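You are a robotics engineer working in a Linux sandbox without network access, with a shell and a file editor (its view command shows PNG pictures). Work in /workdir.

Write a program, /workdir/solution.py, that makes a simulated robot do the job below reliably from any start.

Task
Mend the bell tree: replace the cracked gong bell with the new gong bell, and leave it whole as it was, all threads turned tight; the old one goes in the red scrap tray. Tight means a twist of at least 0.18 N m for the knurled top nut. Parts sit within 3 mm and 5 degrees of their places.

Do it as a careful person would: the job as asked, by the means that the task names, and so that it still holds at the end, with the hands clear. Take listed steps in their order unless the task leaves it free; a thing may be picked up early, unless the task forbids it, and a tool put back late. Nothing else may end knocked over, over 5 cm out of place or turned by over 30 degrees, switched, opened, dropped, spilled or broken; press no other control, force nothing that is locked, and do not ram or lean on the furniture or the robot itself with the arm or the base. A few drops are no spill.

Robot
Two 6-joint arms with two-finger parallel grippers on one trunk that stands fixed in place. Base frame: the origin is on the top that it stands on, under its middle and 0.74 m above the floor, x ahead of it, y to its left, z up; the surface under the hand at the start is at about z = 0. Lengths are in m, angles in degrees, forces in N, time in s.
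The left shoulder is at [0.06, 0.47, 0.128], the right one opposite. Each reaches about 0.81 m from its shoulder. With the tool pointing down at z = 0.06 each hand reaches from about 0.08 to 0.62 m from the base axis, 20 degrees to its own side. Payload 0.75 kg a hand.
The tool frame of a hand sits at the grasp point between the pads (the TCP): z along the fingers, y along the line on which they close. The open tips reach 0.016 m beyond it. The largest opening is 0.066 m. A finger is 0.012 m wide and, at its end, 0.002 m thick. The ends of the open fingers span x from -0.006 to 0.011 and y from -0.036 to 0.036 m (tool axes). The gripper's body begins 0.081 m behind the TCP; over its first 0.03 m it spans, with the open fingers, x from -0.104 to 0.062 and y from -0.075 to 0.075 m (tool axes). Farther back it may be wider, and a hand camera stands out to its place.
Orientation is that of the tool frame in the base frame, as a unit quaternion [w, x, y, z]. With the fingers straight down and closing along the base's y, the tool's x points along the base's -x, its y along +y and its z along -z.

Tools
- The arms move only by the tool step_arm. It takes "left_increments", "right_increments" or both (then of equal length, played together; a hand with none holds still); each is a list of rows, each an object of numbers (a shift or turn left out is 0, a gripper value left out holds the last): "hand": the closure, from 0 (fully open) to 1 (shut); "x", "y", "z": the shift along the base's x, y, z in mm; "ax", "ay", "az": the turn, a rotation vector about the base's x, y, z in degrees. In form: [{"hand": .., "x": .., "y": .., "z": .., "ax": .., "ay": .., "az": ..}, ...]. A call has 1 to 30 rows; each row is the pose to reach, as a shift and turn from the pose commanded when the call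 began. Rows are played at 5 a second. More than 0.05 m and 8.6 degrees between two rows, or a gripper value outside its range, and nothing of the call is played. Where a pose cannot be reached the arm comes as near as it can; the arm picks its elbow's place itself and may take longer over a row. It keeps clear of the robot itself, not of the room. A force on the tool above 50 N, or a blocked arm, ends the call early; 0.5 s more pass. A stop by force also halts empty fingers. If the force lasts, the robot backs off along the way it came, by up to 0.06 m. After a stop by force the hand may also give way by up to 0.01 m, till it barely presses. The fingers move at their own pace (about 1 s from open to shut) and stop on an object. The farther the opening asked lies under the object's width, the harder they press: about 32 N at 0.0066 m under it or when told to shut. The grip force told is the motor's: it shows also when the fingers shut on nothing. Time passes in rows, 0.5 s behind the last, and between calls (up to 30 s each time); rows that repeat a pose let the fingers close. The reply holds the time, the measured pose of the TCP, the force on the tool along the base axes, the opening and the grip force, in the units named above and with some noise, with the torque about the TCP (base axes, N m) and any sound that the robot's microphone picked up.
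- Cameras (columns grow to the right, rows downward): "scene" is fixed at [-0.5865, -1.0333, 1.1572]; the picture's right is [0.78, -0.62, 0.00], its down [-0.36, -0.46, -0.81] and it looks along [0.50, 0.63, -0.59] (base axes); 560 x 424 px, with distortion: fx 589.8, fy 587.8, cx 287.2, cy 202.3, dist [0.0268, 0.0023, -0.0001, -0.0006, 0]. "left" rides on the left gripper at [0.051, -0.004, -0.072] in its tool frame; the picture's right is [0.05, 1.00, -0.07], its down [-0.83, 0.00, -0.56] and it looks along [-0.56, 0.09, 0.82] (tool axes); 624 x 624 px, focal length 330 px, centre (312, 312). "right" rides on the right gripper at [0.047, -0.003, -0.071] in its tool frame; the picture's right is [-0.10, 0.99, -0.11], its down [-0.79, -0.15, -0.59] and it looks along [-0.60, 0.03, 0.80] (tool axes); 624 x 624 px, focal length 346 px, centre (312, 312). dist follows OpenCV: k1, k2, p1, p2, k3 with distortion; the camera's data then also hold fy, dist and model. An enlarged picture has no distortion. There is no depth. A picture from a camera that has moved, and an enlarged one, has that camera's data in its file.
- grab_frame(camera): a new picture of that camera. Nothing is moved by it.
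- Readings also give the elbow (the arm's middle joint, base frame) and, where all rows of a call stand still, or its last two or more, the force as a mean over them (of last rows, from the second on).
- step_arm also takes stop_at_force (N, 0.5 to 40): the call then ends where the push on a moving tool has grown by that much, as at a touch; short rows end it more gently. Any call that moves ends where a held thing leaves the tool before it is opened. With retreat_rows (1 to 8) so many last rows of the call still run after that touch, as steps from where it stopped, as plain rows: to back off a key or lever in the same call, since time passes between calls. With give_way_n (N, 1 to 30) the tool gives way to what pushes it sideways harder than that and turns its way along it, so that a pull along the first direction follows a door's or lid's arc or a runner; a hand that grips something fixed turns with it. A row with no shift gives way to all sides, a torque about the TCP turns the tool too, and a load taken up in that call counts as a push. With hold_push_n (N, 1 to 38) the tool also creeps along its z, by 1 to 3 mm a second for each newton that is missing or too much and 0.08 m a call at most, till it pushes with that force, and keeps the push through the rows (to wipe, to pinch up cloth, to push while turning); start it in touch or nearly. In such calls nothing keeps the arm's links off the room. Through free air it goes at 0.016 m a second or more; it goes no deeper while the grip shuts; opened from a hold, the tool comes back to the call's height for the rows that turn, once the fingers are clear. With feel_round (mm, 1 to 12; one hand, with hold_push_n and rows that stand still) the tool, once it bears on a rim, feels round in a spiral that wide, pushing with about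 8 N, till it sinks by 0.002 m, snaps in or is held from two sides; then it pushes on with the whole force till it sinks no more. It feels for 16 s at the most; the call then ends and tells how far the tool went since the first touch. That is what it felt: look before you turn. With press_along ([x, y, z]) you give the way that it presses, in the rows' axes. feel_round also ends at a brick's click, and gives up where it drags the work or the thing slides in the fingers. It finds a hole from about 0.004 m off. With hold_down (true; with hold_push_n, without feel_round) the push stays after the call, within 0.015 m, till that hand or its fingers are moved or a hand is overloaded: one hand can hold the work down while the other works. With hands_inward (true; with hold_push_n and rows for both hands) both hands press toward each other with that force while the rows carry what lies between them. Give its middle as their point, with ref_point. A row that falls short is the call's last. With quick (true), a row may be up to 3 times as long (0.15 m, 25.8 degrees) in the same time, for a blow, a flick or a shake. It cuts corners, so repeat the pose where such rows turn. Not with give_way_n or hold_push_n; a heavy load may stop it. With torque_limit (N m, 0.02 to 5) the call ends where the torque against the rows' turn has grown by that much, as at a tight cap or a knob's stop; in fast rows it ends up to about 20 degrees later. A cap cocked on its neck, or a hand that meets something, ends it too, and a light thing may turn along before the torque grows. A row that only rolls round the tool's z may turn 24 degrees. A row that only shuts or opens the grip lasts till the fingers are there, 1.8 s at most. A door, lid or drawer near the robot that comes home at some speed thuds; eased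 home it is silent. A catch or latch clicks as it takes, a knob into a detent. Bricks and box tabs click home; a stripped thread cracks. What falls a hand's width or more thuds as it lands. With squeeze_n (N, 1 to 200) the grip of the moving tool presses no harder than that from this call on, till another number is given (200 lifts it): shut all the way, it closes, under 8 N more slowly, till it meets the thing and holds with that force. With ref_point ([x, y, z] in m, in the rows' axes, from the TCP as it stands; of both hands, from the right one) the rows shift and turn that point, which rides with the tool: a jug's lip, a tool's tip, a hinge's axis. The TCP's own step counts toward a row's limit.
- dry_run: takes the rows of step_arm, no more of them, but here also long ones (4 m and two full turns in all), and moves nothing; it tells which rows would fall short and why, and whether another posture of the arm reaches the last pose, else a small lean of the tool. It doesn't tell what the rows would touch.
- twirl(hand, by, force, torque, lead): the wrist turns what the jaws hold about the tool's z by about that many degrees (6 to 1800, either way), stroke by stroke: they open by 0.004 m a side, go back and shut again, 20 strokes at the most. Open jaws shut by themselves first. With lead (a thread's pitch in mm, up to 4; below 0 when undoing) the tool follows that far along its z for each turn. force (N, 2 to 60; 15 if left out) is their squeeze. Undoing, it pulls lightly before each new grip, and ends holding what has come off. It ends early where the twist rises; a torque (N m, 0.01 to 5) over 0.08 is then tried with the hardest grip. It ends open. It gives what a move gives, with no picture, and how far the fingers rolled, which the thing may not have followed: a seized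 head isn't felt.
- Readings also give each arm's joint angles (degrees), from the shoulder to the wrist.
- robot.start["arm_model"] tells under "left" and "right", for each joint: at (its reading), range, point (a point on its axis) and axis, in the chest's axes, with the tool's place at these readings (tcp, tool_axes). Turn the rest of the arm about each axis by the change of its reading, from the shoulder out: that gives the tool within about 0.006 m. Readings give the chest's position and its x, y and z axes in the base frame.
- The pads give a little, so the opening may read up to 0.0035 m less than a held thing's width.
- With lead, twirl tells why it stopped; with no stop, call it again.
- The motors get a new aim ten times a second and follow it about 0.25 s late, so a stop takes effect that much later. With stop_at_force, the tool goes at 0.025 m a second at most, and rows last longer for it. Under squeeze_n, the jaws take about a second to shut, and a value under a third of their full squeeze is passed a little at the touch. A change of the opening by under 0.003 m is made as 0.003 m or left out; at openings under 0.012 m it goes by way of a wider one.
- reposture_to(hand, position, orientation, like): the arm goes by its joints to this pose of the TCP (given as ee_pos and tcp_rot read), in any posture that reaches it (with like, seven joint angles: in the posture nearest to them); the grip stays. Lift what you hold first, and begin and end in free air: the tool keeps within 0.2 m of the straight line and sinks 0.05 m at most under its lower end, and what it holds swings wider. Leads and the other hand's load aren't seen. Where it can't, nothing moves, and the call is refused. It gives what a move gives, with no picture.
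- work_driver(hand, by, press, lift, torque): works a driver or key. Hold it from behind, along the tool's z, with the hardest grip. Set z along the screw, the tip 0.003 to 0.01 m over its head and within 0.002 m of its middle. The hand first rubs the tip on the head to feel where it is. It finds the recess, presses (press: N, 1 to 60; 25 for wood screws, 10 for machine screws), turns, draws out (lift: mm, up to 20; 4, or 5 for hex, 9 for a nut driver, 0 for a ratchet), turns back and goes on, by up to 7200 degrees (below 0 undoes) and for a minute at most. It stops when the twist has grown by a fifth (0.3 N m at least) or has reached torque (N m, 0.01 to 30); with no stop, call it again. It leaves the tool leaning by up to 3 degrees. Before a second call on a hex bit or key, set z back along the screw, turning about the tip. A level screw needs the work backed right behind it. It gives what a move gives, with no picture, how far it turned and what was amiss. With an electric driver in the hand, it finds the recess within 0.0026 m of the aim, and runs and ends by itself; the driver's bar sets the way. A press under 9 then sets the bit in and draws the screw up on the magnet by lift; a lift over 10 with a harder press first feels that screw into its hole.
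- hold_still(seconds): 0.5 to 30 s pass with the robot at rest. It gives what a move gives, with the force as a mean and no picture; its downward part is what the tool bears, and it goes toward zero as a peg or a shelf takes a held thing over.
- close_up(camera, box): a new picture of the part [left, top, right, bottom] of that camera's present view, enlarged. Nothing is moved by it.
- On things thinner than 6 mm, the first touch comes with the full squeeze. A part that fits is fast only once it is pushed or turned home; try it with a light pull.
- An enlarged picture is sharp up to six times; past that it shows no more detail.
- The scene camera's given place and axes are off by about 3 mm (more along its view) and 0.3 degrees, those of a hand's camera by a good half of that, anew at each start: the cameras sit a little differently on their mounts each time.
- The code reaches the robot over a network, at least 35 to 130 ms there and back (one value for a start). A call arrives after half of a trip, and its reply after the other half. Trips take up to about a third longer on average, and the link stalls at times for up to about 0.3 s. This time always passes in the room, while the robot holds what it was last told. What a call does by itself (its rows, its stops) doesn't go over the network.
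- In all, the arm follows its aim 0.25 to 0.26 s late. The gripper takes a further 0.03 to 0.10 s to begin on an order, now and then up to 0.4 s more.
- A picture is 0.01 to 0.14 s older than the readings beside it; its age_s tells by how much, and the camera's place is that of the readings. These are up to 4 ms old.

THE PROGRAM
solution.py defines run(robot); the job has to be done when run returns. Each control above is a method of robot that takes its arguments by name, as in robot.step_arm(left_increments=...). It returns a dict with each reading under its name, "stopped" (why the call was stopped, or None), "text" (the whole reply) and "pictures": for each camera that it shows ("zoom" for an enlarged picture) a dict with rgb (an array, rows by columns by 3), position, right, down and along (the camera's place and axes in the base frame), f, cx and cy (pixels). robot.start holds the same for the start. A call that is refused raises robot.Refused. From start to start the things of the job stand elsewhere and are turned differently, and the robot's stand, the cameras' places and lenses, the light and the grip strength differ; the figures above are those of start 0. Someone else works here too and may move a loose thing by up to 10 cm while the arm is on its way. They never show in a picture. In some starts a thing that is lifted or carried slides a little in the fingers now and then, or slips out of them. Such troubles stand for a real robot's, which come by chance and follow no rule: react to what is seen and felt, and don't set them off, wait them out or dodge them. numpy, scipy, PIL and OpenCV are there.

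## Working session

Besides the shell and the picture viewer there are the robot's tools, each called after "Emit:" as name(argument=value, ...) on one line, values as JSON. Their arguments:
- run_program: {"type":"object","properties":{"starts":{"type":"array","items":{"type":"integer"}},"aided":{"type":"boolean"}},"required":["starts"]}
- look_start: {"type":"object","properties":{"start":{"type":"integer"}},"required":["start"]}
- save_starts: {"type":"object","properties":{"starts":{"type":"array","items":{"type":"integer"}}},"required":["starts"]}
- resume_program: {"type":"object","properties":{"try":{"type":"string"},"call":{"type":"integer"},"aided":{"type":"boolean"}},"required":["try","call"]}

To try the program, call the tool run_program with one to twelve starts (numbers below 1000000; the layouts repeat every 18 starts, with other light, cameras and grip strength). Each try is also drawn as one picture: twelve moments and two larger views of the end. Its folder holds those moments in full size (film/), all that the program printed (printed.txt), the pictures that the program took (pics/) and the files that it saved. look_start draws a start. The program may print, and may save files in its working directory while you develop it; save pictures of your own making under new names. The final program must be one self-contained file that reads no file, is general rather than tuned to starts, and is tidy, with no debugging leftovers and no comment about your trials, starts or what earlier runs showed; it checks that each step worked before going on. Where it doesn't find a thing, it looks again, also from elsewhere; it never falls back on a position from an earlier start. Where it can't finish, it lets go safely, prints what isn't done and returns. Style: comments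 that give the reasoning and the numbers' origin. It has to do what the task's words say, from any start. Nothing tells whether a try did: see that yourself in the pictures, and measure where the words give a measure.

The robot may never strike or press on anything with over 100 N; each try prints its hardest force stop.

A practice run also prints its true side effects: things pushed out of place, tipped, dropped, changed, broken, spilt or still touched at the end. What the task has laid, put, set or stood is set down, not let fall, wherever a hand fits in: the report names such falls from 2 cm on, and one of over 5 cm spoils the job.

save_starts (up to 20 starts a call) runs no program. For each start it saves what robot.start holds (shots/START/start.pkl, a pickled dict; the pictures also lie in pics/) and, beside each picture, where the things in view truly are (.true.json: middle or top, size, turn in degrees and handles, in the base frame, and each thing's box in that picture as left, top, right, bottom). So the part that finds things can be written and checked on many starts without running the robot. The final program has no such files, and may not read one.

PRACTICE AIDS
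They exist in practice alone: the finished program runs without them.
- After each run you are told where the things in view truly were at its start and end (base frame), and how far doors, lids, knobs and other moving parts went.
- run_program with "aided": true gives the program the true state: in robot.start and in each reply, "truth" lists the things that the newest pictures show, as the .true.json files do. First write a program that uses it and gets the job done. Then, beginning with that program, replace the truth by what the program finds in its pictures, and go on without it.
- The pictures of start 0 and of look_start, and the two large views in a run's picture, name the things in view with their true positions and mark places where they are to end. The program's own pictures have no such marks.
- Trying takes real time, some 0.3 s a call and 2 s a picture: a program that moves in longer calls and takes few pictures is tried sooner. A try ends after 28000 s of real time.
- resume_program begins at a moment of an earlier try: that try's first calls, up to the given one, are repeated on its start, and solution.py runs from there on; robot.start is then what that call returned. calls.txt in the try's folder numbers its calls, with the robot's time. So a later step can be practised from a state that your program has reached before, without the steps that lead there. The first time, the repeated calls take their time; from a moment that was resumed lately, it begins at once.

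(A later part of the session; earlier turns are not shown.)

```bash
cd /workdir; cat dev/job.py
```

```text
from core import *
import dbg
LOG=print
SHOW=lambda *a: None
SURVEY = [(0.12, 0, 0.29, 5, 0), (0.03, 0.03, 0.28, 0, 50), (0.03, -0.03, 0.28, 0, -50), (0.02, 0, 0.265, 0, 0),
          (0.10, 0.07, 0.25, 15, 0), (0.17, 0.0, 0.17, 20, 0), (0.16, -0.02, 0.22, 35, 0), (0.08, -0.08, 0.25, 5, 0)]
LOOKOUTS = [(0.28, 0), (0.28, -0.2), (0.28, 0.2), (0.12, -0.15), (0.12, 0.15), (0.4, -0.1), (0.4, 0.1), (0.33, -0.35), (0.33, 0.35)]
NUT_DOWN, NUT_FREE = 179 * MM, 186.4 * MM
STROKE = 155
TRAY_FLOOR = 6 * MM


def flat(v):
    return norm(np.asarray(v)[..., :2], axis=-1)


class Part:
    def __init__(self, name, outline, seat, ledge, neck, mouth):
        self.name, self.outline, self.seat, self.ledge, self.neck, self.mouth = name, outline, seat, ledge, neck, mouth
        self.shape = Shape([((outline[0], [circle for circle in outline[1] if circle[2] == EDGE]), 0)])
        self.radius = self.shape.r.max()
        self.body = None


def gong(name, size):
    return Part(name, bell(size), (37.5 + 27.03 * size) * MM, 21.1 * MM, 19.4 * MM, 6.7 * MM)


class Job:
    def __init__(self, robot):
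        self.arms = [Arm(robot, side, robot.start) for side in ('right', 'left')]
        self.nut = Part('top nut', NUT, NUT_DOWN, 0.0, 25.3 * MM, 0.0)
        self.stack = [gong(f'{name} bell', size) for size, name in enumerate(('largest', 'large', 'middle', 'small', 'smallest'))]
        self.stack.append(self.nut)
        self.loose = []
        self.tree = Body(None, np.zeros(3))
        self.restack()
        self.views = []
        self.busy = None

    def restack(self):
        rod = [] if self.nut in self.stack else [(ROD, 0)]
        self.tree.shape = Shape([(FOOT, 0)] + rod + [(part.outline, part.seat) for part in self.stack])

    def note(self, part, body=None):
        """Keeps book: the part is off the tree, at `body`, or else on top of the tree."""
        self.stack, self.loose = ([other for other in group if other is not part] for group in (self.stack, self.loose))
        (self.loose if body else self.stack).append(part)
        part.body = body or part.body
        self.restack()

    # Getting about

    def clear_height(self, arm):
        return self.tree.at(self.tree.shape.top)[2] + (0.052 if arm.held else 0.035)

    def travel(self, arm, p, R, **options):
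        """Goes to a pose by a way that passes over the tree, not through it."""
        if self.busy not in (None, arm):
            self.go_home(self.busy)
        self.busy = arm
        here, attitude = arm.pose()
        near = flat(np.linspace(here, p, 20) - self.tree.origin).min() < 0.19
        level = self.clear_height(arm) if near else self.tree.origin[2] + 0.16
        path = [arm.q]
        for corner, attitude in ((here, attitude), (p, R)):
            if corner[2] < level - 0.01 and flat(p - here) > 0.03:
                corner = np.r_[corner[:2], level]
                if not arm.held and arm.solve(corner, attitude, path[-1])[1] > MM:
                    attitude = arm.facing(corner, arm.tilt_for(corner))
                path += arm.line(corner, attitude, q=path[-1])
        arm.play(path[1:] + arm.line(p, R, q=path[-1]), **options)

    def go_home(self, arm):
        home = arm.shoulder * [1, 0.94, 0] + [0.2, 0, 0.3]
        self.travel(arm, home, arm.facing(home), wait=0)
        self.busy = None

    def view_from(self, arm, p, tilt=0, roll=0):
        self.travel(arm, p, arm.facing(p, max(tilt, arm.tilt_for(p)), roll))
        view = arm.look()
        self.views.append((arm, view))
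        return view

    def arm_for(self, spot):
        """The arm that gets to a spot on the table without reaching across the tree."""
        return min(self.arms, key=lambda arm: 2 * flat(spot - arm.shoulder) - flat(self.tree.origin - arm.shoulder))

    # Looking

    def spot_tree(self, view):
        """Finds the tree anywhere in a picture, trusting the camera's given place only roughly."""
        shape, scale, unshaded = self.tree.shape, self.tree.scale, view.unshaded()
        places = [view.on_level(uv, height) - 0.11 * UP for uv in brass_patches(view, 6)[:3] for height in (0.08, 0.11, 0.14)]
        guesses = [slide(view, Body(shape, place, UP, scale)) for place in places + [self.tree.origin] if flat(place) < 0.7]
        best = None
        for _ in range(4):
            found = [fit([view], fit([unshaded], guess, shift=0.05, lean=0.03, pivot=0.11, reaches=(12, 8, 5)),
                         pivot=0.11, reaches=(4, 3, 2, 1.5, 1.2)) for guess in guesses]
            seen = best_of(body for body in found if body.shown > 0.5 and flat(body.axis) < 0.25)
            if not seen or best and seen.match < best.match + 0.01:
                break
            best = seen
            apex = best.at(0.285) - view.c
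            guesses = [best.moved(apex * k) for k in (-0.12, -0.06, 0.06, 0.12)] + [best.moved(best.axis * k) for k in (-0.027, 0.027)]
        return best if best and best.match > 0.3 else None

    def find_tree(self, arm):
        for x, y in LOOKOUTS:
            spot = np.array([x, y, 0])
            view = self.view_from(arm, arm.beside(spot, back=min(0.25, flat(spot - arm.shoulder) - 0.22), up=0.3), 15)
            seen = self.spot_tree(view)
            SHOW(view, seen, 'spot')
            if seen:
                self.tree.origin[:2] = seen.origin[:2]
                return view, seen
        raise Trouble('the bell tree is not to be seen')

    def see_tree(self, view, shape=None):
        tree = Body(shape or self.tree.shape, self.tree.origin, UP, self.tree.scale)
        guesses = [tree, tree.moved((slide(view, tree, 25).at(0.12) - tree.origin) * [1, 1, 0])]
        guesses = [fit([first], guess, shift=[0.005, 0.005, 1e-5], lean=1e-5, pivot=0.12, reaches=(12, 9, 6, 4, 3))
                   for guess in guesses for first in (view, view.unshaded())]
        seen = best_of(fit([view], guess, shift=0.005, lean=0.002, pivot=0.12, reaches=(2, 2, 1.5, 1.2)) for guess in guesses)
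        SHOW(view, seen, 'tree', self.tree)
        LOG('tree', round(seen.match, 2), round(seen.shown, 2), seen.at(ROD_TIP) / MM, seen.axis[:2] * 57)
        if seen.match < 0.3:
            raise Missed('the tree is not as expected')
        self.tree.origin[:2] = seen.at(0.12)[:2]
        return seen

    def survey(self):
        for arm in self.arms:
            self.go_home(arm)
        for arm in self.arms[::-1]:
            view, seen = self.find_tree(arm)
            for pose in [None] + SURVEY:
                if pose:
                    view = self.view_from(arm, arm.beside(self.tree.origin * [1, 1, 0], *pose[:3]), *pose[3:])
                    seen = fit([view], slide(view, self.tree), pivot=0.12)
                arm.sightings.append((view, view.R @ (seen.at(0.12) - view.c) / seen.scale, view.R @ seen.axis))
                r = calibrate([arm], self.tree)
                LOG('cal', round(seen.match, 2), self.tree.origin * 1000, round(self.tree.scale, 4), np.degrees(arm.offsets))
            for i, (view, _, _) in enumerate(arm.sightings):
                seen = fit([view], self.tree, pivot=0.12, reaches=(4, 3, 2, 1.5, 1.2))
                arm.sightings[i] = (view, view.R @ (seen.at(0.12) - view.c) / seen.scale, view.R @ seen.axis)
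            for x, y in ((0.33, 0.3), (0.08, 0.26)):
                self.view_from(arm, np.array([x, y * np.sign(arm.shoulder[1]), 0.32]))
        r = calibrate(self.arms, self.tree)
        LOG('both', self.tree.origin * 1000, round(self.tree.scale, 4), np.abs(r).max(1), r.std(0))
        self.plan = Plan([arm.place(view) for arm, view in self.views], self.tree)

    def cracked_bell(self):
        shades = []
        for arm in self.arms:
            for view, _, _ in arm.sightings:
                shades.append([])
                for part in self.stack[:-1]:
                    band = ring(part.radius, part.seat + 5 * MM, np.arange(60) * np.pi / 30)
                    band = band[~self.tree.shape.hides(band, (view.c - self.tree.origin) / self.tree.scale)]
                    uv = view.px(self.tree.origin + self.tree.scale * band)
                    uv = uv[view.shows(uv)]
                    shades[-1].append(np.median(view.sample(uv[None])[..., 0]) if len(uv) else np.nan)
        LOG('shades', np.nanmedian(shades, axis=0))
        return int(np.nanmedian(shades, axis=0).argmin())

    def spot_part(self, view, part):
        found = []
        others = [other.body for other in self.loose if other is not part]
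        view = view.without(self.tree)
        guesses = [view.on_level(uv, self.tree.origin[2] + 0.015) - 0.012 * UP for uv in brass_patches(view, 4)[:6]]
        for origin in [part.body.origin] + guesses:
            if flat(origin - part.body.origin) < 0.2:
                body = Body(part.shape, origin, UP, self.tree.scale)
                body = fit_part(view, (body, slide(view, body, 25)), shift=[0.02, 0.02, 1e-5 if part is self.nut else 0.004], lean=0.01, pivot=0.015)
                if (body.match > 0.42 and body.shown > 0.6 and abs(body.origin[2] - self.tree.origin[2]) < 0.015
                        and all(flat(body.origin - other.origin) > 0.025 for other in others)):
                    found.append(body)
        seen = max(found, key=lambda body: body.match - flat(body.origin - part.body.origin), default=None)
        SHOW(view, seen, 'part', part.body)
        LOG('part', part.name, seen and (round(seen.match, 2), seen.origin / MM))
        return seen

    def find_part(self, part):
        places = sorted((np.r_[place, 0] for place in LOOKOUTS), key=lambda place: flat(place - part.body.origin))
        for place in [part.body.origin * [1, 1, 0]] + places:
            arm = self.arm_for(place)
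            seen = self.spot_part(self.view_from(arm, arm.beside(place, back=min(0.08, flat(place - arm.shoulder) - 0.18), up=0.28)), part)
            if seen:
                return seen
        raise Trouble(f'the {part.name} is not to be seen')

    def see_held(self, arm, view):
        p, R = arm.pose(view.q)
        guesses = [arm.held.moved(np.array([x, 0, z]) * MM + PAD - turn([0, swing, 0]) @ PAD, turn([0, swing, 0])).moved(p, R)
                   for x, z, swing in [(0, 0, 0), (0, 4, 0), (3, 2, 0), (-3, 2, 0), (0, 0, 0.12), (0, 0, -0.12)]]
        seen = fit_part(view, guesses, shift=3 * MM, pivot=0.02)
        SHOW(view, seen, 'held')
        held = seen.moved(-R.T @ p, R.T)
        LOG('held', round(seen.match, 2), (held.origin - arm.held.origin) / MM, (held.axis - arm.held.axis) * 57, held.origin / MM)
        arm.held = held
        return seen

    # Taking and putting

    def shut_on(self, arm, part, body):
        width = arm.grip(0)
        LOG('width', part.name, width / MM, part.neck * self.tree.scale / MM)
        if abs(width - part.neck * self.tree.scale) > 4 * MM:
            raise Missed(f'the fingers missed the {part.name}')
        p, R = arm.pose()
        arm.held = body.moved(-R.T @ p, R.T)
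        arm.held.origin[1] = 0

    def grasp(self, arm, part, body, R):
        pad = PAD * [0.6 if part is self.nut else 1, 1, 1]
        p = body.at(part.ledge) + (((pad - FINGER) @ R[2]).max() + (2.5 if part is self.nut else 1.5) * MM) * UP - R @ pad
        arm.move(p + 0.015 * UP, R, wait=0, opening=0.045)
        arm.move(p, R, step=0.005)
        LOG('settle', arm.settle(p, R, across=0.6 * MM, point=pad))
        self.shut_on(arm, part, body)

    def hover_height(self, part):
        """Height of the tool at which a held part clears the rod."""
        return self.tree.at(ROD_TIP + part.ledge)[2] + 0.028

    def working_tilt(self, arm, part, *points):
        top = np.r_[self.tree.origin[:2], self.hover_height(part)]
        return arm.tilt_for(top, *points, stretch=0.6 if part is self.nut else 0.58)

    def lift_off(self, arm, part):
        R = arm.facing(self.tree.origin, self.working_tilt(arm, part))
        self.travel(arm, self.tree.at(ROD_TIP) + 0.04 * UP, R, opening=0.05)
        seen = self.see_tree(arm.look())
        self.grasp(arm, part, Body(part.shape, seen.at(part.seat), seen.axis, seen.scale), R)
        self.draw_up(arm, part)

    def draw_up(self, arm, part):
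        p, R = arm.pose()
        self.note(part, arm.held.moved(p, R))
        arm.move(np.r_[p[:2], self.hover_height(part)], R, step=0.005)
        view = arm.look()
        part.body = self.see_held(arm, view)

    def pick_up(self, arm, part):
        for height in (0.16, 0.1):
            R = arm.facing(part.body.origin, self.working_tilt(arm, part, part.body.origin + 0.16 * UP))
            self.travel(arm, part.body.origin + 0.04 * UP - (height - 0.04) * R[:, 2], R, opening=OPENING)
            seen = self.spot_part(arm.look(), part)
            if not seen or flat(seen.origin - part.body.origin) > height / 5:
                raise Missed(f'the {part.name} is not where it was')
            part.body = seen
        self.grasp(arm, part, part.body, R)
        arm.move(arm.pose()[0] + 0.04 * UP, R, step=0.01)
        self.see_held(arm, arm.look())

    def held_tilt(self, arm):
        return np.degrees(np.arctan2(*-arm.held.axis[[0, 2]]))

    def placing_pose(self, arm, target, height=0.0):
        """The tool's pose that stands the held part upright with this height of it at the target."""
        R = arm.facing(target, self.held_tilt(arm))
        R = turn(np.cross(R @ arm.held.axis, UP)) @ R
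        return target - R @ arm.held.at(height), R

    def free_spot(self, arm, part):
        plan = self.plan
        room = plan.room(Plan.BARE) - part.radius
        for other in self.loose:
            if other is not part:
                room = np.minimum(room, plan.distance(other.body.origin) - other.radius - max(part.radius, 0.03))
        reach = plan.distance(arm.shoulder)
        for limit in (plan.distance(self.tree.origin) - 0.15, plan.distance(np.zeros(3)) - 0.15, reach - 0.18, 0.44 - reach,
                      0.4 - plan.places[..., 0], plan.places[..., 0] + 0.02):
            room = np.minimum(room, limit)
        if room.max() < 0.01:
            return None
        return plan.best(np.minimum(room, 0.02) - 0.01 * plan.places[..., 0])

    def tray_spot(self, arm, part):
        room = self.plan.room(Plan.RED)
        return self.plan.best(room) if room.max() > part.radius else None

    def look_over(self, arm, spot):
        for side in (-0.14, 0.14) if arm.held else (0,):
            view = self.view_from(arm, arm.beside(spot, back=0.03, side=side, up=0.28))
            self.plan.renew(view, self.standing(arm), spot, 0.2)

    def standing(self, arm):
        return [self.tree] + [part.body for part in self.loose] + ([arm.held.moved(*arm.pose())] if arm.held else [])

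    def set_down(self, arm, part, choose, floor=0.0):
        for _ in range(3):
            spot = choose(arm, part)
            if spot is None:
                raise Trouble(f'there is no place for the {part.name}')
            spot[2] = self.tree.origin[2] + floor
            LOG('spot', spot / MM)
            self.travel(arm, *self.placing_pose(arm, spot + 0.035 * UP))
            view = arm.look()
            part.body = self.see_held(arm, view)
            if not self.plan.renew(view, self.standing(arm), spot, 0.12) or _ == 2:
                break
            LOG('ground changed')
            self.look_over(arm, spot)
        p, R = self.placing_pose(arm, spot)
        arm.move(p + 0.008 * UP, R, step=0.008, wait=0)
        for depth in np.arange(1, 16, 2) * MM:
            arm.move(p - depth * UP, R, step=0.002)
            LOG('down', depth / MM, (arm.pose()[0] - p) / MM)
            if arm.pose()[0][2] - p[2] + depth > 2.5 * MM or arm.force()[2] > TOUCH:
                break
        part.body = arm.held.moved(*arm.pose())
        self.let_go(arm)
        arm.move(arm.pose()[0] + 0.06 * UP, R, step=0.015)
        seen = self.spot_part(arm.look(), part)
        if not seen:
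            raise Missed(f'the {part.name} does not stand where it was set down')
        part.body = seen

    def park(self, arm, part):
        self.set_down(arm, part, self.free_spot)

    def scrap(self, arm, part):
        self.set_down(arm, part, self.tray_spot, TRAY_FLOOR)

    def let_go(self, arm):
        arm.held = None
        arm.relax()
        arm.grip(0.045)

    def thread_on(self, arm, part):
        enough = (2 if part is self.nut else 4) * MM
        for side in np.sign(arm.shoulder[1]) * np.array([-0.085, 0.07, -0.1, -0.07, 0.08]):
            tilt = self.held_tilt(arm)
            self.travel(arm, *self.placing_pose(arm, arm.beside(self.tree.at(ROD_TIP), back=0.01 + 0.002 * tilt, side=side, up=0.012)))
            view = arm.look()
            part.body = self.see_held(arm, view)
            seen = self.see_tree(view.without(part.body))
            tip = arm.beside(seen.at(ROD_TIP), back=0.4 * MM)
            arm.move(*self.placing_pose(arm, tip + 0.008 * UP))
            part.body = self.see_held(arm, arm.look())
            p, R = self.placing_pose(arm, tip, part.mouth)
            LOG('settle', arm.settle(p + 3 * MM * UP, R, point=arm.held.at(part.mouth)))
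            arm.move(p - (enough + 5 * MM) * UP, R, step=1.5 * MM, wait=3)
            for felt in (False, True):
                if felt:
                    arm.relax()
                    arm.rows([{}] * 2, hold_push_n=3, feel_round=3, press_along=[0, 0, -1])
                off = arm.held.moved(*arm.pose()).at(part.mouth) - tip
                out = unit((tip - arm.shoulder) * [1, 1, 0])
                LOG('sunk', part.name, arm.side, round(tilt), felt, np.array([-out, np.cross(UP, out), -UP]) @ off / MM)
                if -off[2] > enough:
                    return seen
            arm.move(p + 0.015 * UP, R, step=0.004)
        raise Trouble(f'the {part.name} does not go onto the rod')

    def put_on(self, arm, part):
        seen = self.thread_on(arm, part)
        p, R = self.placing_pose(arm, seen.at(part.seat))
        p[:2] = arm.pose()[0][:2]
        arm.move(p + 5 * MM * UP, R, step=0.004, wait=0)
        for depth in (3, 7, 11):
            arm.move(p - depth * MM * UP, R, step=0.002)
            LOG('seat', (arm.pose()[0] - p) / MM)
            if arm.pose()[0][2] - p[2] < 1.5 * MM:
                break
        self.let_go(arm)
        self.note(part)
        arm.move(np.r_[p[:2], self.clear_height(arm)], R, step=0.015)
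        self.see_top(arm.look(), part)

    def see_top(self, view, part, held=None):
        """Finds the part on top of the tree, and how high on the rod it is."""
        under = Shape([(FOOT, 0)] + [(other.outline, other.seat) for other in self.stack if other is not part])
        top = held or Body(part.shape, self.tree.at(part.seat), UP, self.tree.scale)
        rest = self.see_tree(view.without(top), under)
        if not held:
            top = best_of(fit([view], Body(part.shape, rest.at(part.seat + rise * MM), rest.axis, rest.scale), shift=[MM, MM, 3 * MM],
                              lean=0.01, reaches=(6, 4, 3, 2, 1.5, 1.2)) for rise in (-2, 0, 2))
        height = (top.origin - rest.origin) @ rest.axis / rest.scale
        SHOW(view, [rest, top], 'top')
        LOG('top', part.name, round(rest.match, 2), round(top.match, 2), 'height', round(height / MM, 2), round(part.seat / MM, 2), (top.origin - rest.at(height)) / MM, top.axis[:2] * 57)
        low, high = (NUT_DOWN, NUT_FREE) if part is self.nut else (part.seat, part.seat)
        if not held and (top.match < 0.4 or not low - 4 * MM < height < high + 4 * MM):
            raise Missed(f'the {part.name} does not sit on the tree')
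        return top, height

    # The nut

    def see_nut(self, arm):
        nut, self.nut.seat = self.see_top(arm.look(), self.nut)
        self.restack()
        return nut

    def take_nut(self, arm, nut, roll, depth):
        """Shuts the fingers on the nut with the hand rolled this far and the nut's underside this far beyond the grasp point."""
        point = np.array([1.0 * MM, 0, depth])
        if flat(arm.pose()[0] - nut.origin) > 5 * MM:
            arm.move(nut.origin + depth * UP)
        arm.roll(roll)
        R = arm.pose()[1]
        R = turn(np.cross(R[:, 2], -UP)) @ R
        LOG('settle', arm.settle(nut.origin - R @ point, R, across=0.5 * MM, point=point))
        self.shut_on(arm, self.nut, nut)

    def undo_nut(self, arm):
        R = arm.facing(self.tree.origin)
        self.travel(arm, arm.beside(self.tree.at(self.nut.seat), back=0.06, up=0.03), R, opening=0.05)
        arm.move(self.see_nut(arm).origin + 0.02 * UP, R, step=0.015)
        for stroke in range(14):
            nut = self.see_nut(arm)
            self.take_nut(arm, nut, STROKE, (13 if self.nut.seat < 182 * MM else 18) * MM)
            if self.nut.seat < NUT_DOWN + 0.6 * MM:
                if stroke > 3:
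                    break
                arm.roll(STROKE - 40, push=5 + 2 * stroke, wait=0)
            arm.roll(-STROKE, push=2.5)
            if self.nut.seat > NUT_FREE - 1.8 * MM:
                before = arm.pose()[0][2]
                arm.roll(push=-5.5, wait=4)
                view = arm.look()
                LOG('pull', (arm.pose()[0][2] - before) / MM)
                if self.see_top(view, self.nut, self.see_held(arm, view))[1] > NUT_FREE + 1.5 * MM:
                    self.draw_up(arm, self.nut)
                    arm.move(arm.beside(arm.pose()[0], back=0.08))
                    arm.roll(0)
                    return
                arm.roll(push=1)
            self.let_go(arm)
        raise Trouble('the top nut does not come off')

    def twist(self, arm):
        return -arm.torques()[5]

    def do_up_nut(self, arm, part):
        self.thread_on(arm, part)
        arm.roll(60, push=5.5)
        self.let_go(arm)
        part.seat = NUT_FREE
        self.note(part)
        self.tighten(arm)

    def tighten(self, arm):
        tight = False
        for stroke in range(16):
            nut = self.see_nut(arm)
            if tight and self.nut.seat < NUT_DOWN + MM:
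                break
            self.take_nut(arm, nut, -STROKE, 13 * MM)
            if self.nut.seat > NUT_DOWN + 2 * MM:
                arm.roll(STROKE, push=min(5 + stroke, 9) if self.nut.seat > NUT_FREE - MM else 3)
                LOG('twist', round(self.twist(arm), 2))
            twists = [0] * 5
            while not tight and np.degrees(arm.q[5]) < STROKE - 15:
                arm.roll(np.degrees(arm.q[5]) + (30 if twists[-1] < 0.1 else 10), push=4 if twists[-1] < 0.1 else 6, wait=0)
                twists.append(self.twist(arm))
                tight = np.mean(twists[-2:]) > 0.37 or np.mean(twists[-6:]) > 0.26
            LOG('twists', np.array(twists[5:]))
            self.let_go(arm)
        else:
            raise Trouble('the top nut does not turn down tight')
        self.draw_back(arm)

    # The whole

    def take(self, arm, part):
        if part in self.loose:
            self.pick_up(arm, part)
        elif part is self.nut:
            self.undo_nut(arm)
        else:
            self.lift_off(arm, part)

    def choose_arm(self, part, put):
        nearest = sorted(self.arms, key=lambda arm: flat(self.tree.origin - arm.shoulder))
        if part is self.nut:
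            return nearest[0]
        if put == self.scrap:
            return self.arm_for(self.tray_spot(None, part))
        if part in self.loose:
            return self.arm_for(part.body.origin)
        return next((arm for arm in nearest if self.free_spot(arm, part) is not None), nearest[0])

    def draw_back(self, arm):
        """Takes the empty hand straight up and only then opens it wide."""
        if arm.read('gripper_width') > 0.012 and arm.read('grip_force') > 5:
            self.let_go(arm)
        p = arm.pose()[0]
        p[2] = max(p[2], self.clear_height(arm))
        arm.move(p, arm.facing(p, arm.tilt_for(p, stretch=0.6), np.degrees(arm.q[5])), step=0.015)
        arm.move(p, arm.facing(p, arm.tilt_for(p)), opening=0.05)

    def take_stock(self, arm, part):
        self.draw_back(arm)
        self.note(part, part.body if part in self.loose else Body(part.shape, self.tree.origin))
        self.find_tree(arm)
        try:
            self.see_top(self.view_from(arm, arm.beside(self.tree.origin, back=0.07, up=0.27)), part)
            self.note(part)
        except Missed:
            part.body = self.find_part(part)

    def bring(self, part, put):
        for _ in range(5):
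            arm = self.choose_arm(part, put)
            try:
                self.take(arm, part)
                put(arm, part)
                return
            except Missed as miss:
                print(miss)
                LOG('MISSED', miss)
                if arm.held:
                    self.park(arm, part)
                self.take_stock(arm, part)
        raise Trouble(f'the {part.name} could not be brought to its place')

    def steps(self):
        yield self.survey
        yield self.choose
        for part in [self.nut] + self.above[::-1]:
            yield lambda: self.bring(part, self.park)
        yield lambda: self.bring(self.old, self.scrap)
        for part in [self.new] + self.above:
            yield lambda: self.bring(part, self.put_on)
        yield lambda: self.bring(self.nut, self.do_up_nut)
        yield lambda: self.go_home(self.busy)

    def choose(self):
        size = self.cracked_bell()
        self.old, self.above, self.new = self.stack[size], self.stack[size + 1:-1], gong('new bell', size)
        self.note(self.new, Body(self.new.shape, self.plan.best(self.plan.room(Plan.GREEN))))
        self.new.body = self.find_part(self.new)
```

```bash
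cd /workdir; sed -n 255,405p dev/core.py
```

```text
COARSE, FINE = (12, 9, 6, 4), (3, 2, 1.5, 1.2)
FIXED = 1e-5


def fit(view, body, reaches, shift, lean, pivot):
    """Moves a body until its outline lies on the picture's edges.

    `shift` and `lean` (radians) tell how far off the given place may be; it leans about the height `pivot`.
    """
    prior = np.r_[np.broadcast_to(shift, 3), lean, lean]
    F = axes_about(body.axis)
    x = np.zeros(5)
    now = body.moved(0)
    for reach in reaches:
        found = edges(view, now, reach)
        if not found:
            return body.moved(0)
        points, gap = found['points'], found['gap']
        lever = points - now.at(pivot)
        motions = [*np.eye(3), np.cross(F[:, 1], lever), np.cross(-F[:, 0], lever)]
        A = np.array([((view.px(points + 1e-5 * m) - found['uv']) * found['across']).sum(1) for m in motions]).T / 1e-5
        dx = np.zeros(5)
        # Edges that do not agree with the rest lose their weight. Neighbours err alike, so four count as one.
        for width in np.geomspace(reach, max(0.5, reach / 4), 5):
            w = found['clear'] / (1 + ((gap - A @ dx) / width) ** 2) ** 2 / 4
            dx = np.linalg.solve((A.T * w) @ A + np.diag(prior ** -2.0), (A.T * w) @ gap - x / prior ** 2)
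        x += dx
        axis = unit(body.axis + F[:, :2] @ x[3:])
        now = Body(body.shape, body.at(pivot) + x[:3] - axis * body.scale * pivot, axis, body.scale)
        now.match = float(np.mean(found['clear'] * np.exp(-0.5 * (1.5 * (gap - A @ dx) / reach) ** 2)))
        now.shown = found['shown']
    return now


def best_of(bodies):
    return max(bodies, key=lambda body: body.match, default=None)


def best_fit(view, guesses, **freedom):
    """The best fit from any of the guesses. Each is also caught by colour alone, in case a shadow draws it off."""
    return best_of(fit(view, fit(first, guess, COARSE, **freedom), FINE, **freedom)
                   for first in (view, view.unshaded()) for guess in guesses)


def slide(view, body, span):
    """Slides the body's outline over the picture, up to `span` pixels each way, to where most edges run along it."""
    found = edges(view, body, 1)
    if not found:
        return body
    image = cv2.GaussianBlur(np.log(view.rgb + 20), (0, 0), 1.0)
    gx, gy = cv2.Sobel(image, cv2.CV_32F, 1, 0) / 4, cv2.Sobel(image, cv2.CV_32F, 0, 1) / 4
    total = (gx ** 2 + gy ** 2).sum(2) + 0.1 ** 2
    ways = np.round(np.arctan2(*found['across'].T[::-1]) / (np.pi / 8)).astype(int) % 8
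    size = 2 * span + 1
    score = np.zeros((size, size), 'f4')
    for way in range(8):
        agree = ((gx * np.cos(way * np.pi / 8) + gy * np.sin(way * np.pi / 8)) ** 2).sum(2) / total
        agree = cv2.GaussianBlur(cv2.dilate((agree ** 3 * view.free).astype('f4'), np.ones((3, 3))), (0, 0), 1.5)
        agree = np.pad(agree, span, constant_values=0.05)
        for u, v in np.round(found['uv'][(ways == way) & (found['kinds'] == EDGE)]).astype(int):
            score += agree[v:v + size, u:u + size]
    v, u = np.unravel_index(score.argmax(), score.shape)
    centre = found['uv'].mean(0)
    Q = turn(np.cross(view.ray(centre), view.ray(centre + [u - span, v - span])))
    return body.moved(view.c - Q @ view.c, Q)


def tints(rgb):
    """Hue (degrees), saturation and brightness."""
    return cv2.cvtColor(rgb.astype('f4'), cv2.COLOR_RGB2HSV).transpose(2, 0, 1)


def disc(radius):
    return cv2.getStructuringElement(cv2.MORPH_ELLIPSE, (2 * int(radius) + 1,) * 2)


def brass_patches(view, radius):
    """Middles of the patches with the hue of brass (about 50 degrees) and at least this radius, largest first."""
    hue, saturation, value = tints(view.colours())
    brass = ((hue > 28) & (hue < 70) & (saturation > 0.35) & (value > 0.15)).astype('u1') * view.free
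    brass = cv2.morphologyEx(brass, cv2.MORPH_CLOSE, disc(radius / 2 + 1))
    _, _, stats, centres = cv2.connectedComponentsWithStats(cv2.morphologyEx(brass, cv2.MORPH_OPEN, disc(radius)))
    return [centres[i + 1] for i in np.argsort(-stats[1:, cv2.CC_STAT_AREA])]


class Plan:
    """The table seen from above: each cell's ground, by the vote of the pictures that show it."""

    CELL = 3 * MM
    BARE, RED, GREEN, COLOURED = range(4)

    def __init__(self, views, tree):
        # It spans all that the hands reach, on a level halfway between the table and the trays' floors.
        x, y = np.arange(-0.1, 0.6, self.CELL), np.arange(-0.6, 0.6, self.CELL)
        self.places = np.stack(np.meshgrid(x, y, tree.origin[2] + 3 * MM, indexing='ij'), -1)[:, :, 0]
        self.votes = sum(self.flatten(view, [tree]) for view in views)

    def flatten(self, view, standing):
        uv = view.px(self.places)
        hue, saturation, value = tints(view.sample(uv, view.colours()))
        # Bare table is grey and even. Its speckles and soft shadows stay under a step of 14 percent.
        step = cv2.morphologyEx(np.log(value + 0.05), cv2.MORPH_GRADIENT, disc(1))
        bare = (saturation < 0.2) & (value > 0.35) & (cv2.dilate(step, disc(1)) < 0.14)
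        red = ((hue > 320) | (hue < 16)) & (saturation > 0.3)
        green = (hue > 100) & (hue < 200) & (saturation > 0.2)
        # From lower than 30 degrees, things hide too much of the ground behind them.
        seen = view.without(*standing).shows(uv) & (unit(self.places - view.c)[..., 2] < -0.5)
        return np.where(np.dstack([bare, red, green, saturation > 0.3]), 1, -1) * seen[..., None]

    def renew(self, view, standing, spot, radius):
        """Takes in a new picture of the ground round a spot. The hand's shadow lies on it, so only colour counts."""
        votes = self.flatten(view, standing)
        votes[..., self.BARE] = np.minimum(self.votes[..., self.BARE], -votes[..., self.COLOURED])
        fresh = (votes[..., self.RED] != 0) & (self.distance(spot) < radius)
        self.votes[fresh] = votes[fresh]

    def distance(self, spot):
        return flat(self.places - spot)

    def room(self, ground):
        """For each cell, how far the ground of this kind reaches all round it."""
        mask = cv2.medianBlur((self.votes[..., ground] > 0).astype('u1'), 3)
        return cv2.distanceTransform(np.pad(mask, 1), cv2.DIST_L2, 5)[1:-1, 1:-1] * self.CELL

    def room_at(self, ground, spot):
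        return self.room(ground).flat[self.distance(spot).argmin()]

    def best(self, merit):
        return self.places[np.unravel_index(merit.argmax(), merit.shape)].copy()


# ------------------------------------------------------------------------------------------------------------ Arms

# Of the seven joint readings, the third is a dummy.
JOINTS = [0, 1, 3, 4, 5, 6]
# The joints are springs with friction. From how the joint readings trail their aims: the give per N m, and how far the
# aim stands from the pose that the rows count from.
SOFTNESS = np.radians([1.3, 0.46, 0.52, 2.0, 0.95, 4.0])
SAG = np.radians([0, 0.5, -0.6, 0, 1.2, 0])
# Friction alone shows as up to 5 N in the upward force reading, so more than this is a touch.
TOUCH = 8
# Spread of the errors that the calibration allows for: the six joint readings (the wrist has most of the stated 2 to
# 6 degrees), then the camera's turn and shift on its bracket.
ERRORS = np.r_[np.radians([1.5, 0.4, 0.4, 3, 3, 2, 0.15, 0.15, 0.15]), [0.3 * MM] * 3]


class Arm:
    """One arm and its camera. Poses (p, R) are where the tool truly is, as far as the calibration tells."""

    def __init__(self, robot, side):
        self.robot, self.side = robot, side
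```

```bash
cd /workdir; cat dev/drv.py dev/dbg.py dev/brief.sh dev/ed.py dev/tr.py dev/p4.py; cat solution.py; ls runs | tail -20
```

```text
import sys; sys.path.insert(0,'/workdir/dev')
import job, core, dbg, pickle, cv2, traceback, copy, numpy as np
def strip(v): 
    d=dict(v.__dict__); d['lin']=None; return d
def back(v,d):
    v.__dict__.update(d); v.lin=cv2.GaussianBlur(v.rgb.astype('f4'),(0,0),0.7)
def save(j,name):
    rs=[a.robot for a in j.arms]; vs=j.views; j.views=[]
    if hasattr(j,'old'):
        for a in j.arms: a.sightings=[]
    for a in j.arms: a.robot=None
    core.View.__getstate__=strip
    pickle.dump(j,open(name,'wb')); del core.View.__getstate__
    for a,r in zip(j.arms,rs): a.robot=r
    j.views=vs
def go(robot,resume=None,stop=99,then=None):
    R=dbg.Spy(robot); job.LOG=R.log; n=[0]
    def show(v,b,tag,extra=None):
        d=strip(v); d['rgb']=cv2.imencode('.png',v.rgb)[1]; d['free']=cv2.imencode('.png',v.free)[1]
        pickle.dump((R.n,tag,d,b,extra,dict(R.truth)),open('views.pkl','ab'))
        n[0]+=1; dbg.draw(v,b or [],f'v{R.n:04d}_{n[0]}_{tag}.jpg')
    job.SHOW=show; first=0
    if resume:
        core.View.__setstate__=back; j=pickle.load(open(f'/workdir/runs/{resume[0]}/s{resume[1]}.pkl','rb')); del core.View.__setstate__; first=resume[1]
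        r=R.hold_still(seconds=0.5)
        for a in j.arms: a.robot=R; a.take(r)
    else: j=job.Job(R)
    if then: return then(j,R)
    try:
        for i,step in enumerate(j.steps()):
            if i<first: continue
            save(j,f's{i}.pkl'); R.log('=== step',i,'after call',R.n)
            if i>=stop: break
            step()
    except Exception: R.log(traceback.format_exc()); print(traceback.format_exc()[-150:])
import numpy as np, cv2, pickle, core, os
np.set_printoptions(precision=2,suppress=True,linewidth=220)
class Spy:
    """wraps robot: logs every call to log.txt"""
    def __init__(s,robot):
        s.r=robot; s.start=robot.start; s.Refused=robot.Refused; s.n=0; s.f=open('log.txt','w'); s.truth={}; s.note(robot.start)
    def note(s,o): s.truth.update({t['name']:t for t in o.get('truth',[]) if 'centre' in t})
    def log(s,*a): print(*a,file=s.f,flush=True)
    def __getattr__(s,name):
        def call(**k):
            o=getattr(s.r,name)(**k); s.n+=1; s.note(o)
            hs=[h for h in('left','right') if h+'_increments' in k or k.get('hand')==h]
            for h in hs:
                rows=k.get(h+'_increments'); kk={a:b for a,b in k.items() if 'incr' not in a and a!='hand'}
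                s.log(f'#{s.n}',name[:5],h[0],(len(rows),[round(rows[-1].get(a,0),1) for a in ('x','y','z','ax','ay')]) if rows else '',kk or '','t',o['clock'],'p',np.array(o[h+'_ee_pos'])*1000,'F',o.get(h+'_mean force',o[h+'_ft_force']),'T',o[h+'_wrist_torque'],'w %.1f'%(o[h+'_gripper_width']*1000),o[h+'_grip_force'],'r',o[h+'_joint angles'][-1],o['stopped'] or '')
                extra=[l for l in o['text'].split('\n') if l.strip() and not l.startswith(('left_','right_','clock','chest','left joints','right joints','stops so far'))]
                if extra: s.log('      >',' | '.join(extra))
            return o
        return call
def draw(v,bodies,name=None,up=1):
    im=cv2.resize((255*(v.rgb/255.)**0.7).astype('u1'),None,fx=up,fy=up,interpolation=cv2.INTER_CUBIC)
    cs,_=cv2.findContours(v.free,cv2.RETR_LIST,cv2.CHAIN_APPROX_SIMPLE); cv2.drawContours(im,[c*up for c in cs],-1,(0,120,255),1)
    for b in bodies if isinstance(bodies,list) else [bodies]:
        m=core.edges(v,b,1.2)
        if not m: continue
        for uv,d,w in zip(m['uv'],m['d'],m['w']):
            cv2.circle(im,tuple(np.round(((uv+0.5)*up-0.5)*16).astype(int)),12,(0,255,0) if w>0.3 and abs(d)<1.2 else (255,0,255),-1,cv2.LINE_AA,4)
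        cv2.putText(im,'%.2f'%b.match,(8,40),0,0.7,(255,255,0),2)
    if name: cv2.imwrite(name,im[...,::-1])
    return im
#!/bin/bash
# brief.sh 'RUNGLOB' pattern width
for d in /workdir/runs/$1; do echo "## $(basename $d)"; grep -E "$2" $d/log.txt | sed 's/array//g; s/  */ /g; s/np.float64//g' | cut -c1-${3:-170}; done
class F:
    def __init__(s,n): s.n='/workdir/dev/'+n; s.s=open(s.n).read()
    def sub(s,a,b):
        assert s.s.count(a)==1,(s.s.count(a),a)
        s.s=s.s.replace(a,b)
    def between(s,a,b,new):
        assert s.s.count(a)==1,(s.s.count(a),a)
        i=s.s.index(a); j=s.s.index(b,i); s.s=s.s[:i]+new+s.s[j:]
    def save(s): open(s.n,'w').write(s.s)
import sys,pickle,numpy as np
sys.path.insert(0,'/workdir/dev'); import core
np.set_printoptions(precision=1,suppress=True,linewidth=220)
def load(run):
    f=open(f'/workdir/runs/{run}/views.pkl','rb'); out=[]
    while True:
        try: out.append(pickle.load(f))
        except EOFError: return out
if __name__=='__main__':
    for n,tag,d,b,ex,T in load(sys.argv[1]):
        print(n,tag,*[(k,np.array(t['centre'])*1000,t.get('yaw'),t.get('tilt')) for k,t in T.items() if any(w in k for w in sys.argv[2:])])
from p1 import *
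import json,pickle,drv
np.set_printoptions(precision=2,suppress=True,linewidth=220)
def loadjob(run,i=0):
    View.__setstate__=drv.back; j=pickle.load(open(f'/workdir/runs/{run}/s{i}.pkl','rb')); del View.__setstate__; return j
class Fake:
    def __init__(s,run): s.q={h:sorted(glob.glob(f'/workdir/runs/{run}/pics/*_{h}.png')) for h in('left','right')}
    def grab_frame(s,camera):
        f=s.q[camera].pop(0)
        if '000_' in f: f=s.q[camera].pop(0)
        d=json.load(open(f[:-3]+'json')); d['rgb']=cv2.imread(f)[...,::-1]; return {'pictures':{camera:d}}
if __name__=='__main__':
  for run in sys.argv[1:]:
    j=loadjob(run); R=Fake(run)
    for arm in j.arms:
        arm.robot=R; ms=[]; t0=time.time(); j.tree.origin=np.zeros(3); j.tree.scale=1
        for i in range(9):
            v=arm.look(); s=j.spot_tree(v); ms.append(s.match if s else 0)
            if s: arm.sightings.append((v, v.R @ (s.at(0.12) - v.c) / s.scale, v.R @ s.axis)); o=s.origin
        j.tree.origin=o
        r=calibrate([arm],j.tree); print(run[-7:],arm.side[0],np.array(ms),np.abs(r).max(1).round(0),round(j.tree.scale,3),round(time.time()-t0))
import sys; sys.path.insert(0,'/workdir/dev')
import drv
def run(robot): drv.go(robot)
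024_start3
024_start6
024_start8
025_start2
025_start22
025_start23
025_start3
025_start6
026_start20
026_start25
026_start26
026_start27
026_start28
026_start30
026_start31
026_start32
026_start33
026_start34
026_start35
026_start36
```

```bash
cd /workdir; grep -n "^def \|^class \|    def " dev/old/core_026.py; sed -n '/^def fit(/,/^def slide/p' dev/old/core_026.py | head -80; sed -n '/def renew/,/def distance/p' dev/old/core_026.py; sed -n '/def settle/,/def look/p' dev/old/core_026.py; sed -n 403,412p dev/core.py; cat dev/p1.py
```

```text
14:class Trouble(Exception):
18:class Missed(Trouble):
22:def unit(v):
26:def turn(rotvec):
30:def turn_between(a, b):
35:def axes_about(axis):
41:def bell(size):
58:class Shape:
61:    def __init__(self, stack):
77:    def contour(self, eye, step):
94:    def hides(self, points, eye):
100:def ring(r, z, angle):
104:class Body:
107:    def __init__(self, shape, origin, axis=UP, scale=1.0):
111:    def moved(self, p, R=np.eye(3)):
114:    def hull(self, margin=0.0):
118:    def at(self, height):
126:class View:
129:    def __init__(self, picture):
141:    def px(self, points):
145:    def ray(self, uv):
149:    def on_level(self, uv, z):
153:    def sample(self, uv, image=None):
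158:    def shows(self, uv):
162:    def colours(self):
169:    def unshaded(self):
174:    def blank(self, points):
177:    def without(self, *bodies):
186:def edges(view, body, reach, spacing=5):
217:def fit(views, body, shift=0.02, lean=0.1, size=1e-6, reaches=(12, 9, 6, 4, 3, 2, 1.5, 1.2), pivot=0.0):
223:    def placed(x):
250:def best_of(bodies):
254:def fit_part(view, guesses, **freedom):
260:def slide(view, body, span=50):
288:class Arm:
289:    def __init__(self, robot, side, start):
312:    def find_fingers(self, view):
338:    def chain(self, q):
347:    def solve(self, p, R, q):
359:    def take(self, reply):
372:    def read(self, name):
375:    def pose(self, q=None):
378:    def band(self, q):
383:    def force(self):
386:    def torques(self):
390:    def call(self, name, **arguments):
400:    def rows(self, rows, **options):
403:    def aim(self, aims, opening=None, **options):
420:    def play(self, path, wait=2, free=True, **options):
433:    def relax(self, **options):
436:    def facing(self, p, tilt=0.0, roll=0.0):
441:    def tilt_for(self, *points, stretch=0.575):
449:    def beside(self, p, back=0.0, side=0.0, up=0.0):
454:    def line(self, p, R, step=0.025, q=None):
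467:    def move(self, p, R=None, step=0.025, **options):
470:    def settle(self, p, R, across=0.35 * MM, height=1.0 * MM, tries=12, point=np.zeros(3)):
488:    def roll(self, to=None, push=0.0, step=7.5, wait=2):
495:    def grip(self, opening, **options):
500:    def look(self, box=None):
516:    def place(self, view):
521:    def correct(self, x):
532:def calibrate(arms, tree):
533:    def misfit(x):
552:def tints(rgb):
557:def disc(radius):
561:def brass_patches(view, radius):
569:class Plan:
575:    def __init__(self, views, tree):
580:    def flatten(self, view, standing):
590:    def renew(self, view, standing, spot, radius):
599:    def distance(self, spot):
602:    def room(self, ground):
607:    def best(self, merit):
def fit(views, body, shift=0.02, lean=0.1, size=1e-6, reaches=(12, 9, 6, 4, 3, 2, 1.5, 1.2), pivot=0.0):
    """Moves a body until its outline lies on the edges in the pictures."""
    prior = np.r_[np.broadcast_to(shift, 3), lean, lean, size]
    F = axes_about(body.axis)
    x = np.zeros(6)

    def placed(x):
        axis, scale = unit(body.axis + F[:, :2] @ x[3:5]), body.scale * (1 + x[5])
        return Body(body.shape, body.at(pivot) + x[:3] - axis * scale * pivot, axis, scale)

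    for reach in reaches:
        now = placed(x)
        found = [(v, e) for v in views for e in [edges(v, now, reach)] if e]
        if not found:
            return now
        A = []
        for view, e in found:
            arm = e['W'] - now.at(pivot)
            motions = [*np.eye(3), np.cross(F[:, 1], arm), np.cross(-F[:, 0], arm), arm]
            A.append(np.array([((view.px(e['W'] + 1e-5 * m) - e['uv']) * e['n']).sum(1) / 1e-5 for m in motions]).T)
        A = np.vstack(A)
        d, strength = (np.concatenate([e[key] for _, e in found]) for key in 'dw')
        dx = np.zeros(6)
        for width in np.geomspace(reach, max(0.5, reach / 4), 5):
            w = strength / (1 + ((d - A @ dx) / width) ** 2) ** 2 / 4
            dx = np.linalg.solve((A.T * w) @ A + np.diag(prior ** -2.0), (A.T * w) @ d - x / prior ** 2)
        x = x + dx
    result = placed(x)
    result.match = float(np.mean(strength * np.exp(-0.5 * ((d - A @ dx) / (reaches[-1] / 1.5)) ** 2)))
    result.shown = max(e['shown'] for _, e in found)
    return result


def best_of(bodies):
    return max(bodies, key=lambda body: body.match, default=None)


def fit_part(view, guesses, **freedom):
    unshaded = view.unshaded()
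    return best_of(fit([view], fit([first], guess, reaches=(12, 9, 6, 4), **freedom), reaches=(3, 2, 1.5, 1.2), **freedom)
                   for guess in guesses for first in (view, unshaded))


def slide(view, body, span=50):
    def renew(self, view, standing, spot, radius):
        """Takes in a new picture of the ground round a spot. True if something has been moved there."""
        votes = self.flatten(view, standing)
        votes[..., self.BARE] = np.minimum(self.votes[..., self.BARE], -votes[..., self.COLOURED])
        fresh = (votes[..., self.RED] != 0) & (self.distance(spot) < radius)
        changed = fresh & ((votes > 0) != (self.votes > 0))[..., [self.BARE, self.RED]].any(2)
        self.votes[fresh] = votes[fresh]
        return cv2.erode(changed.astype('u1'), disc(2)).any()

    def distance(self, spot):
    def settle(self, p, R, across=0.35 * MM, height=1.0 * MM, tries=12, point=np.zeros(3)):
        for i in range(tries + 1):
            p1, R1, points, axes = self.chain(self.q + self.offsets)
            if self.force()[2] > TOUCH:
                p = np.r_[p[:2], max(p[2], p1[2] + 1.5 * MM)]
            error = p + R @ point - p1 - R1 @ point
            slack = 1 + i / tries
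            levers = np.cross(axes, p1 + R1 @ point - points)[[0, 4], :2]
            dq = np.linalg.solve(levers.T, error[:2])
            dq *= np.abs(dq) * norm(levers, axis=1) > across * slack
            rough = abs(error[2]) > height * slack or norm(turn_between(R1, R) - axes[4] * dq[1]) > np.radians(0.7) * slack
            if i == tries or not (rough or dq.any()):
                return i, error / MM
            if rough:
                self.move(p, R, wait=2)
            else:
                self.play([self.q + [dq[0], 0, 0, 0, dq[1], 0]], wait=2)

    def roll(self, to=None, push=0.0, step=7.5, wait=2):
        """Rolls the hand about its own axis to this reading of the last joint, while the motors push down (N)."""
        p, _, points, axes = self.chain(self.q)
        first = self.q + self.band(self.q)[0] - push * SOFTNESS * np.cross(axes, p - points)[:, 2]
        last = np.r_[first[:5], first[5] if to is None else np.radians(to)]
        self.aim([*np.linspace(first, last, int(abs(last[5] - first[5]) / np.radians(step)) + 2), *[last] * wait])

    def grip(self, opening, **options):
        self.relax(opening=opening, wait=4, **options)
        self.rows([{'hand': float(1 - opening / OPENING)}] * 3, **options)
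        return float(self.read('gripper_width'))

    def look(self, box=None):

    def __init__(self, robot, side):
        self.robot, self.side = robot, side
        model = robot.start['arm_model'][side]
        chest = np.array(robot.start['chest position'])
        # The arms are mirrored. Here the last joint of both counts clockwise from behind, the way that tightens.
        self.signs = np.r_[np.ones(5), np.sign(np.dot(model['axis'][-1], model['tool_axes'][2]))]
        self.rest = np.radians(model['at'])[JOINTS] * self.signs
        self.limits = np.radians(model['range'])[JOINTS]
        self.points = np.array(model['point'])[JOINTS] + chest
import sys,glob,os,copy,time; sys.path.insert(0,'/workdir/dev')
from core import *; import tr,dbg,job
def mk(d):
    v=View.__new__(View); v.__dict__.update(d); v.rgb=cv2.imdecode(d['rgb'],1); v.free=cv2.imdecode(d['free'],0); v.lin=cv2.GaussianBlur(v.rgb.astype('f4'),(0,0),0.7); return v
if __name__=='__main__':
    L=[x for x in tr.load('024_start8') if x[1]=='part']
    prev=L[-2][3]; ims=[]
    for n,tag,d,b,ex,T in L[-2:]:
        v=mk(d); print(T['new gong bell'], prev.origin, prev.scale)
        h=copy.copy(v); h.lin=cv2.GaussianBlur(300*(v.lin+5)/(v.lin+5).sum(2,keepdims=True),(0,0),0.5)
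        for dz in(-6,-3,0,3):
          for vv in (v,h):
            g=prev.moved(dz*MM*UP); r=fit([vv],g,shift=[.02,.02,.004],lean=.01,pivot=.015); r2=fit([v],r,shift=[.02,.02,.004],lean=.03,pivot=.015,reaches=(3,2,1.5,1.2))
            print(dz,vv is h,round(r.match,2),r.origin/MM,round(r2.match,2),r2.origin/MM,r2.axis[:2]*57)
        uv=v.px(r2.at(.01)).astype(int); im=dbg.draw(v,r2,up=3); ims.append(im[(uv[1]-105)*3:(uv[1]+105)*3,(uv[0]-105)*3:(uv[0]+105)*3])
    cv2.imwrite('/tmp/m.png',np.hstack(ims)[...,::-1])
```

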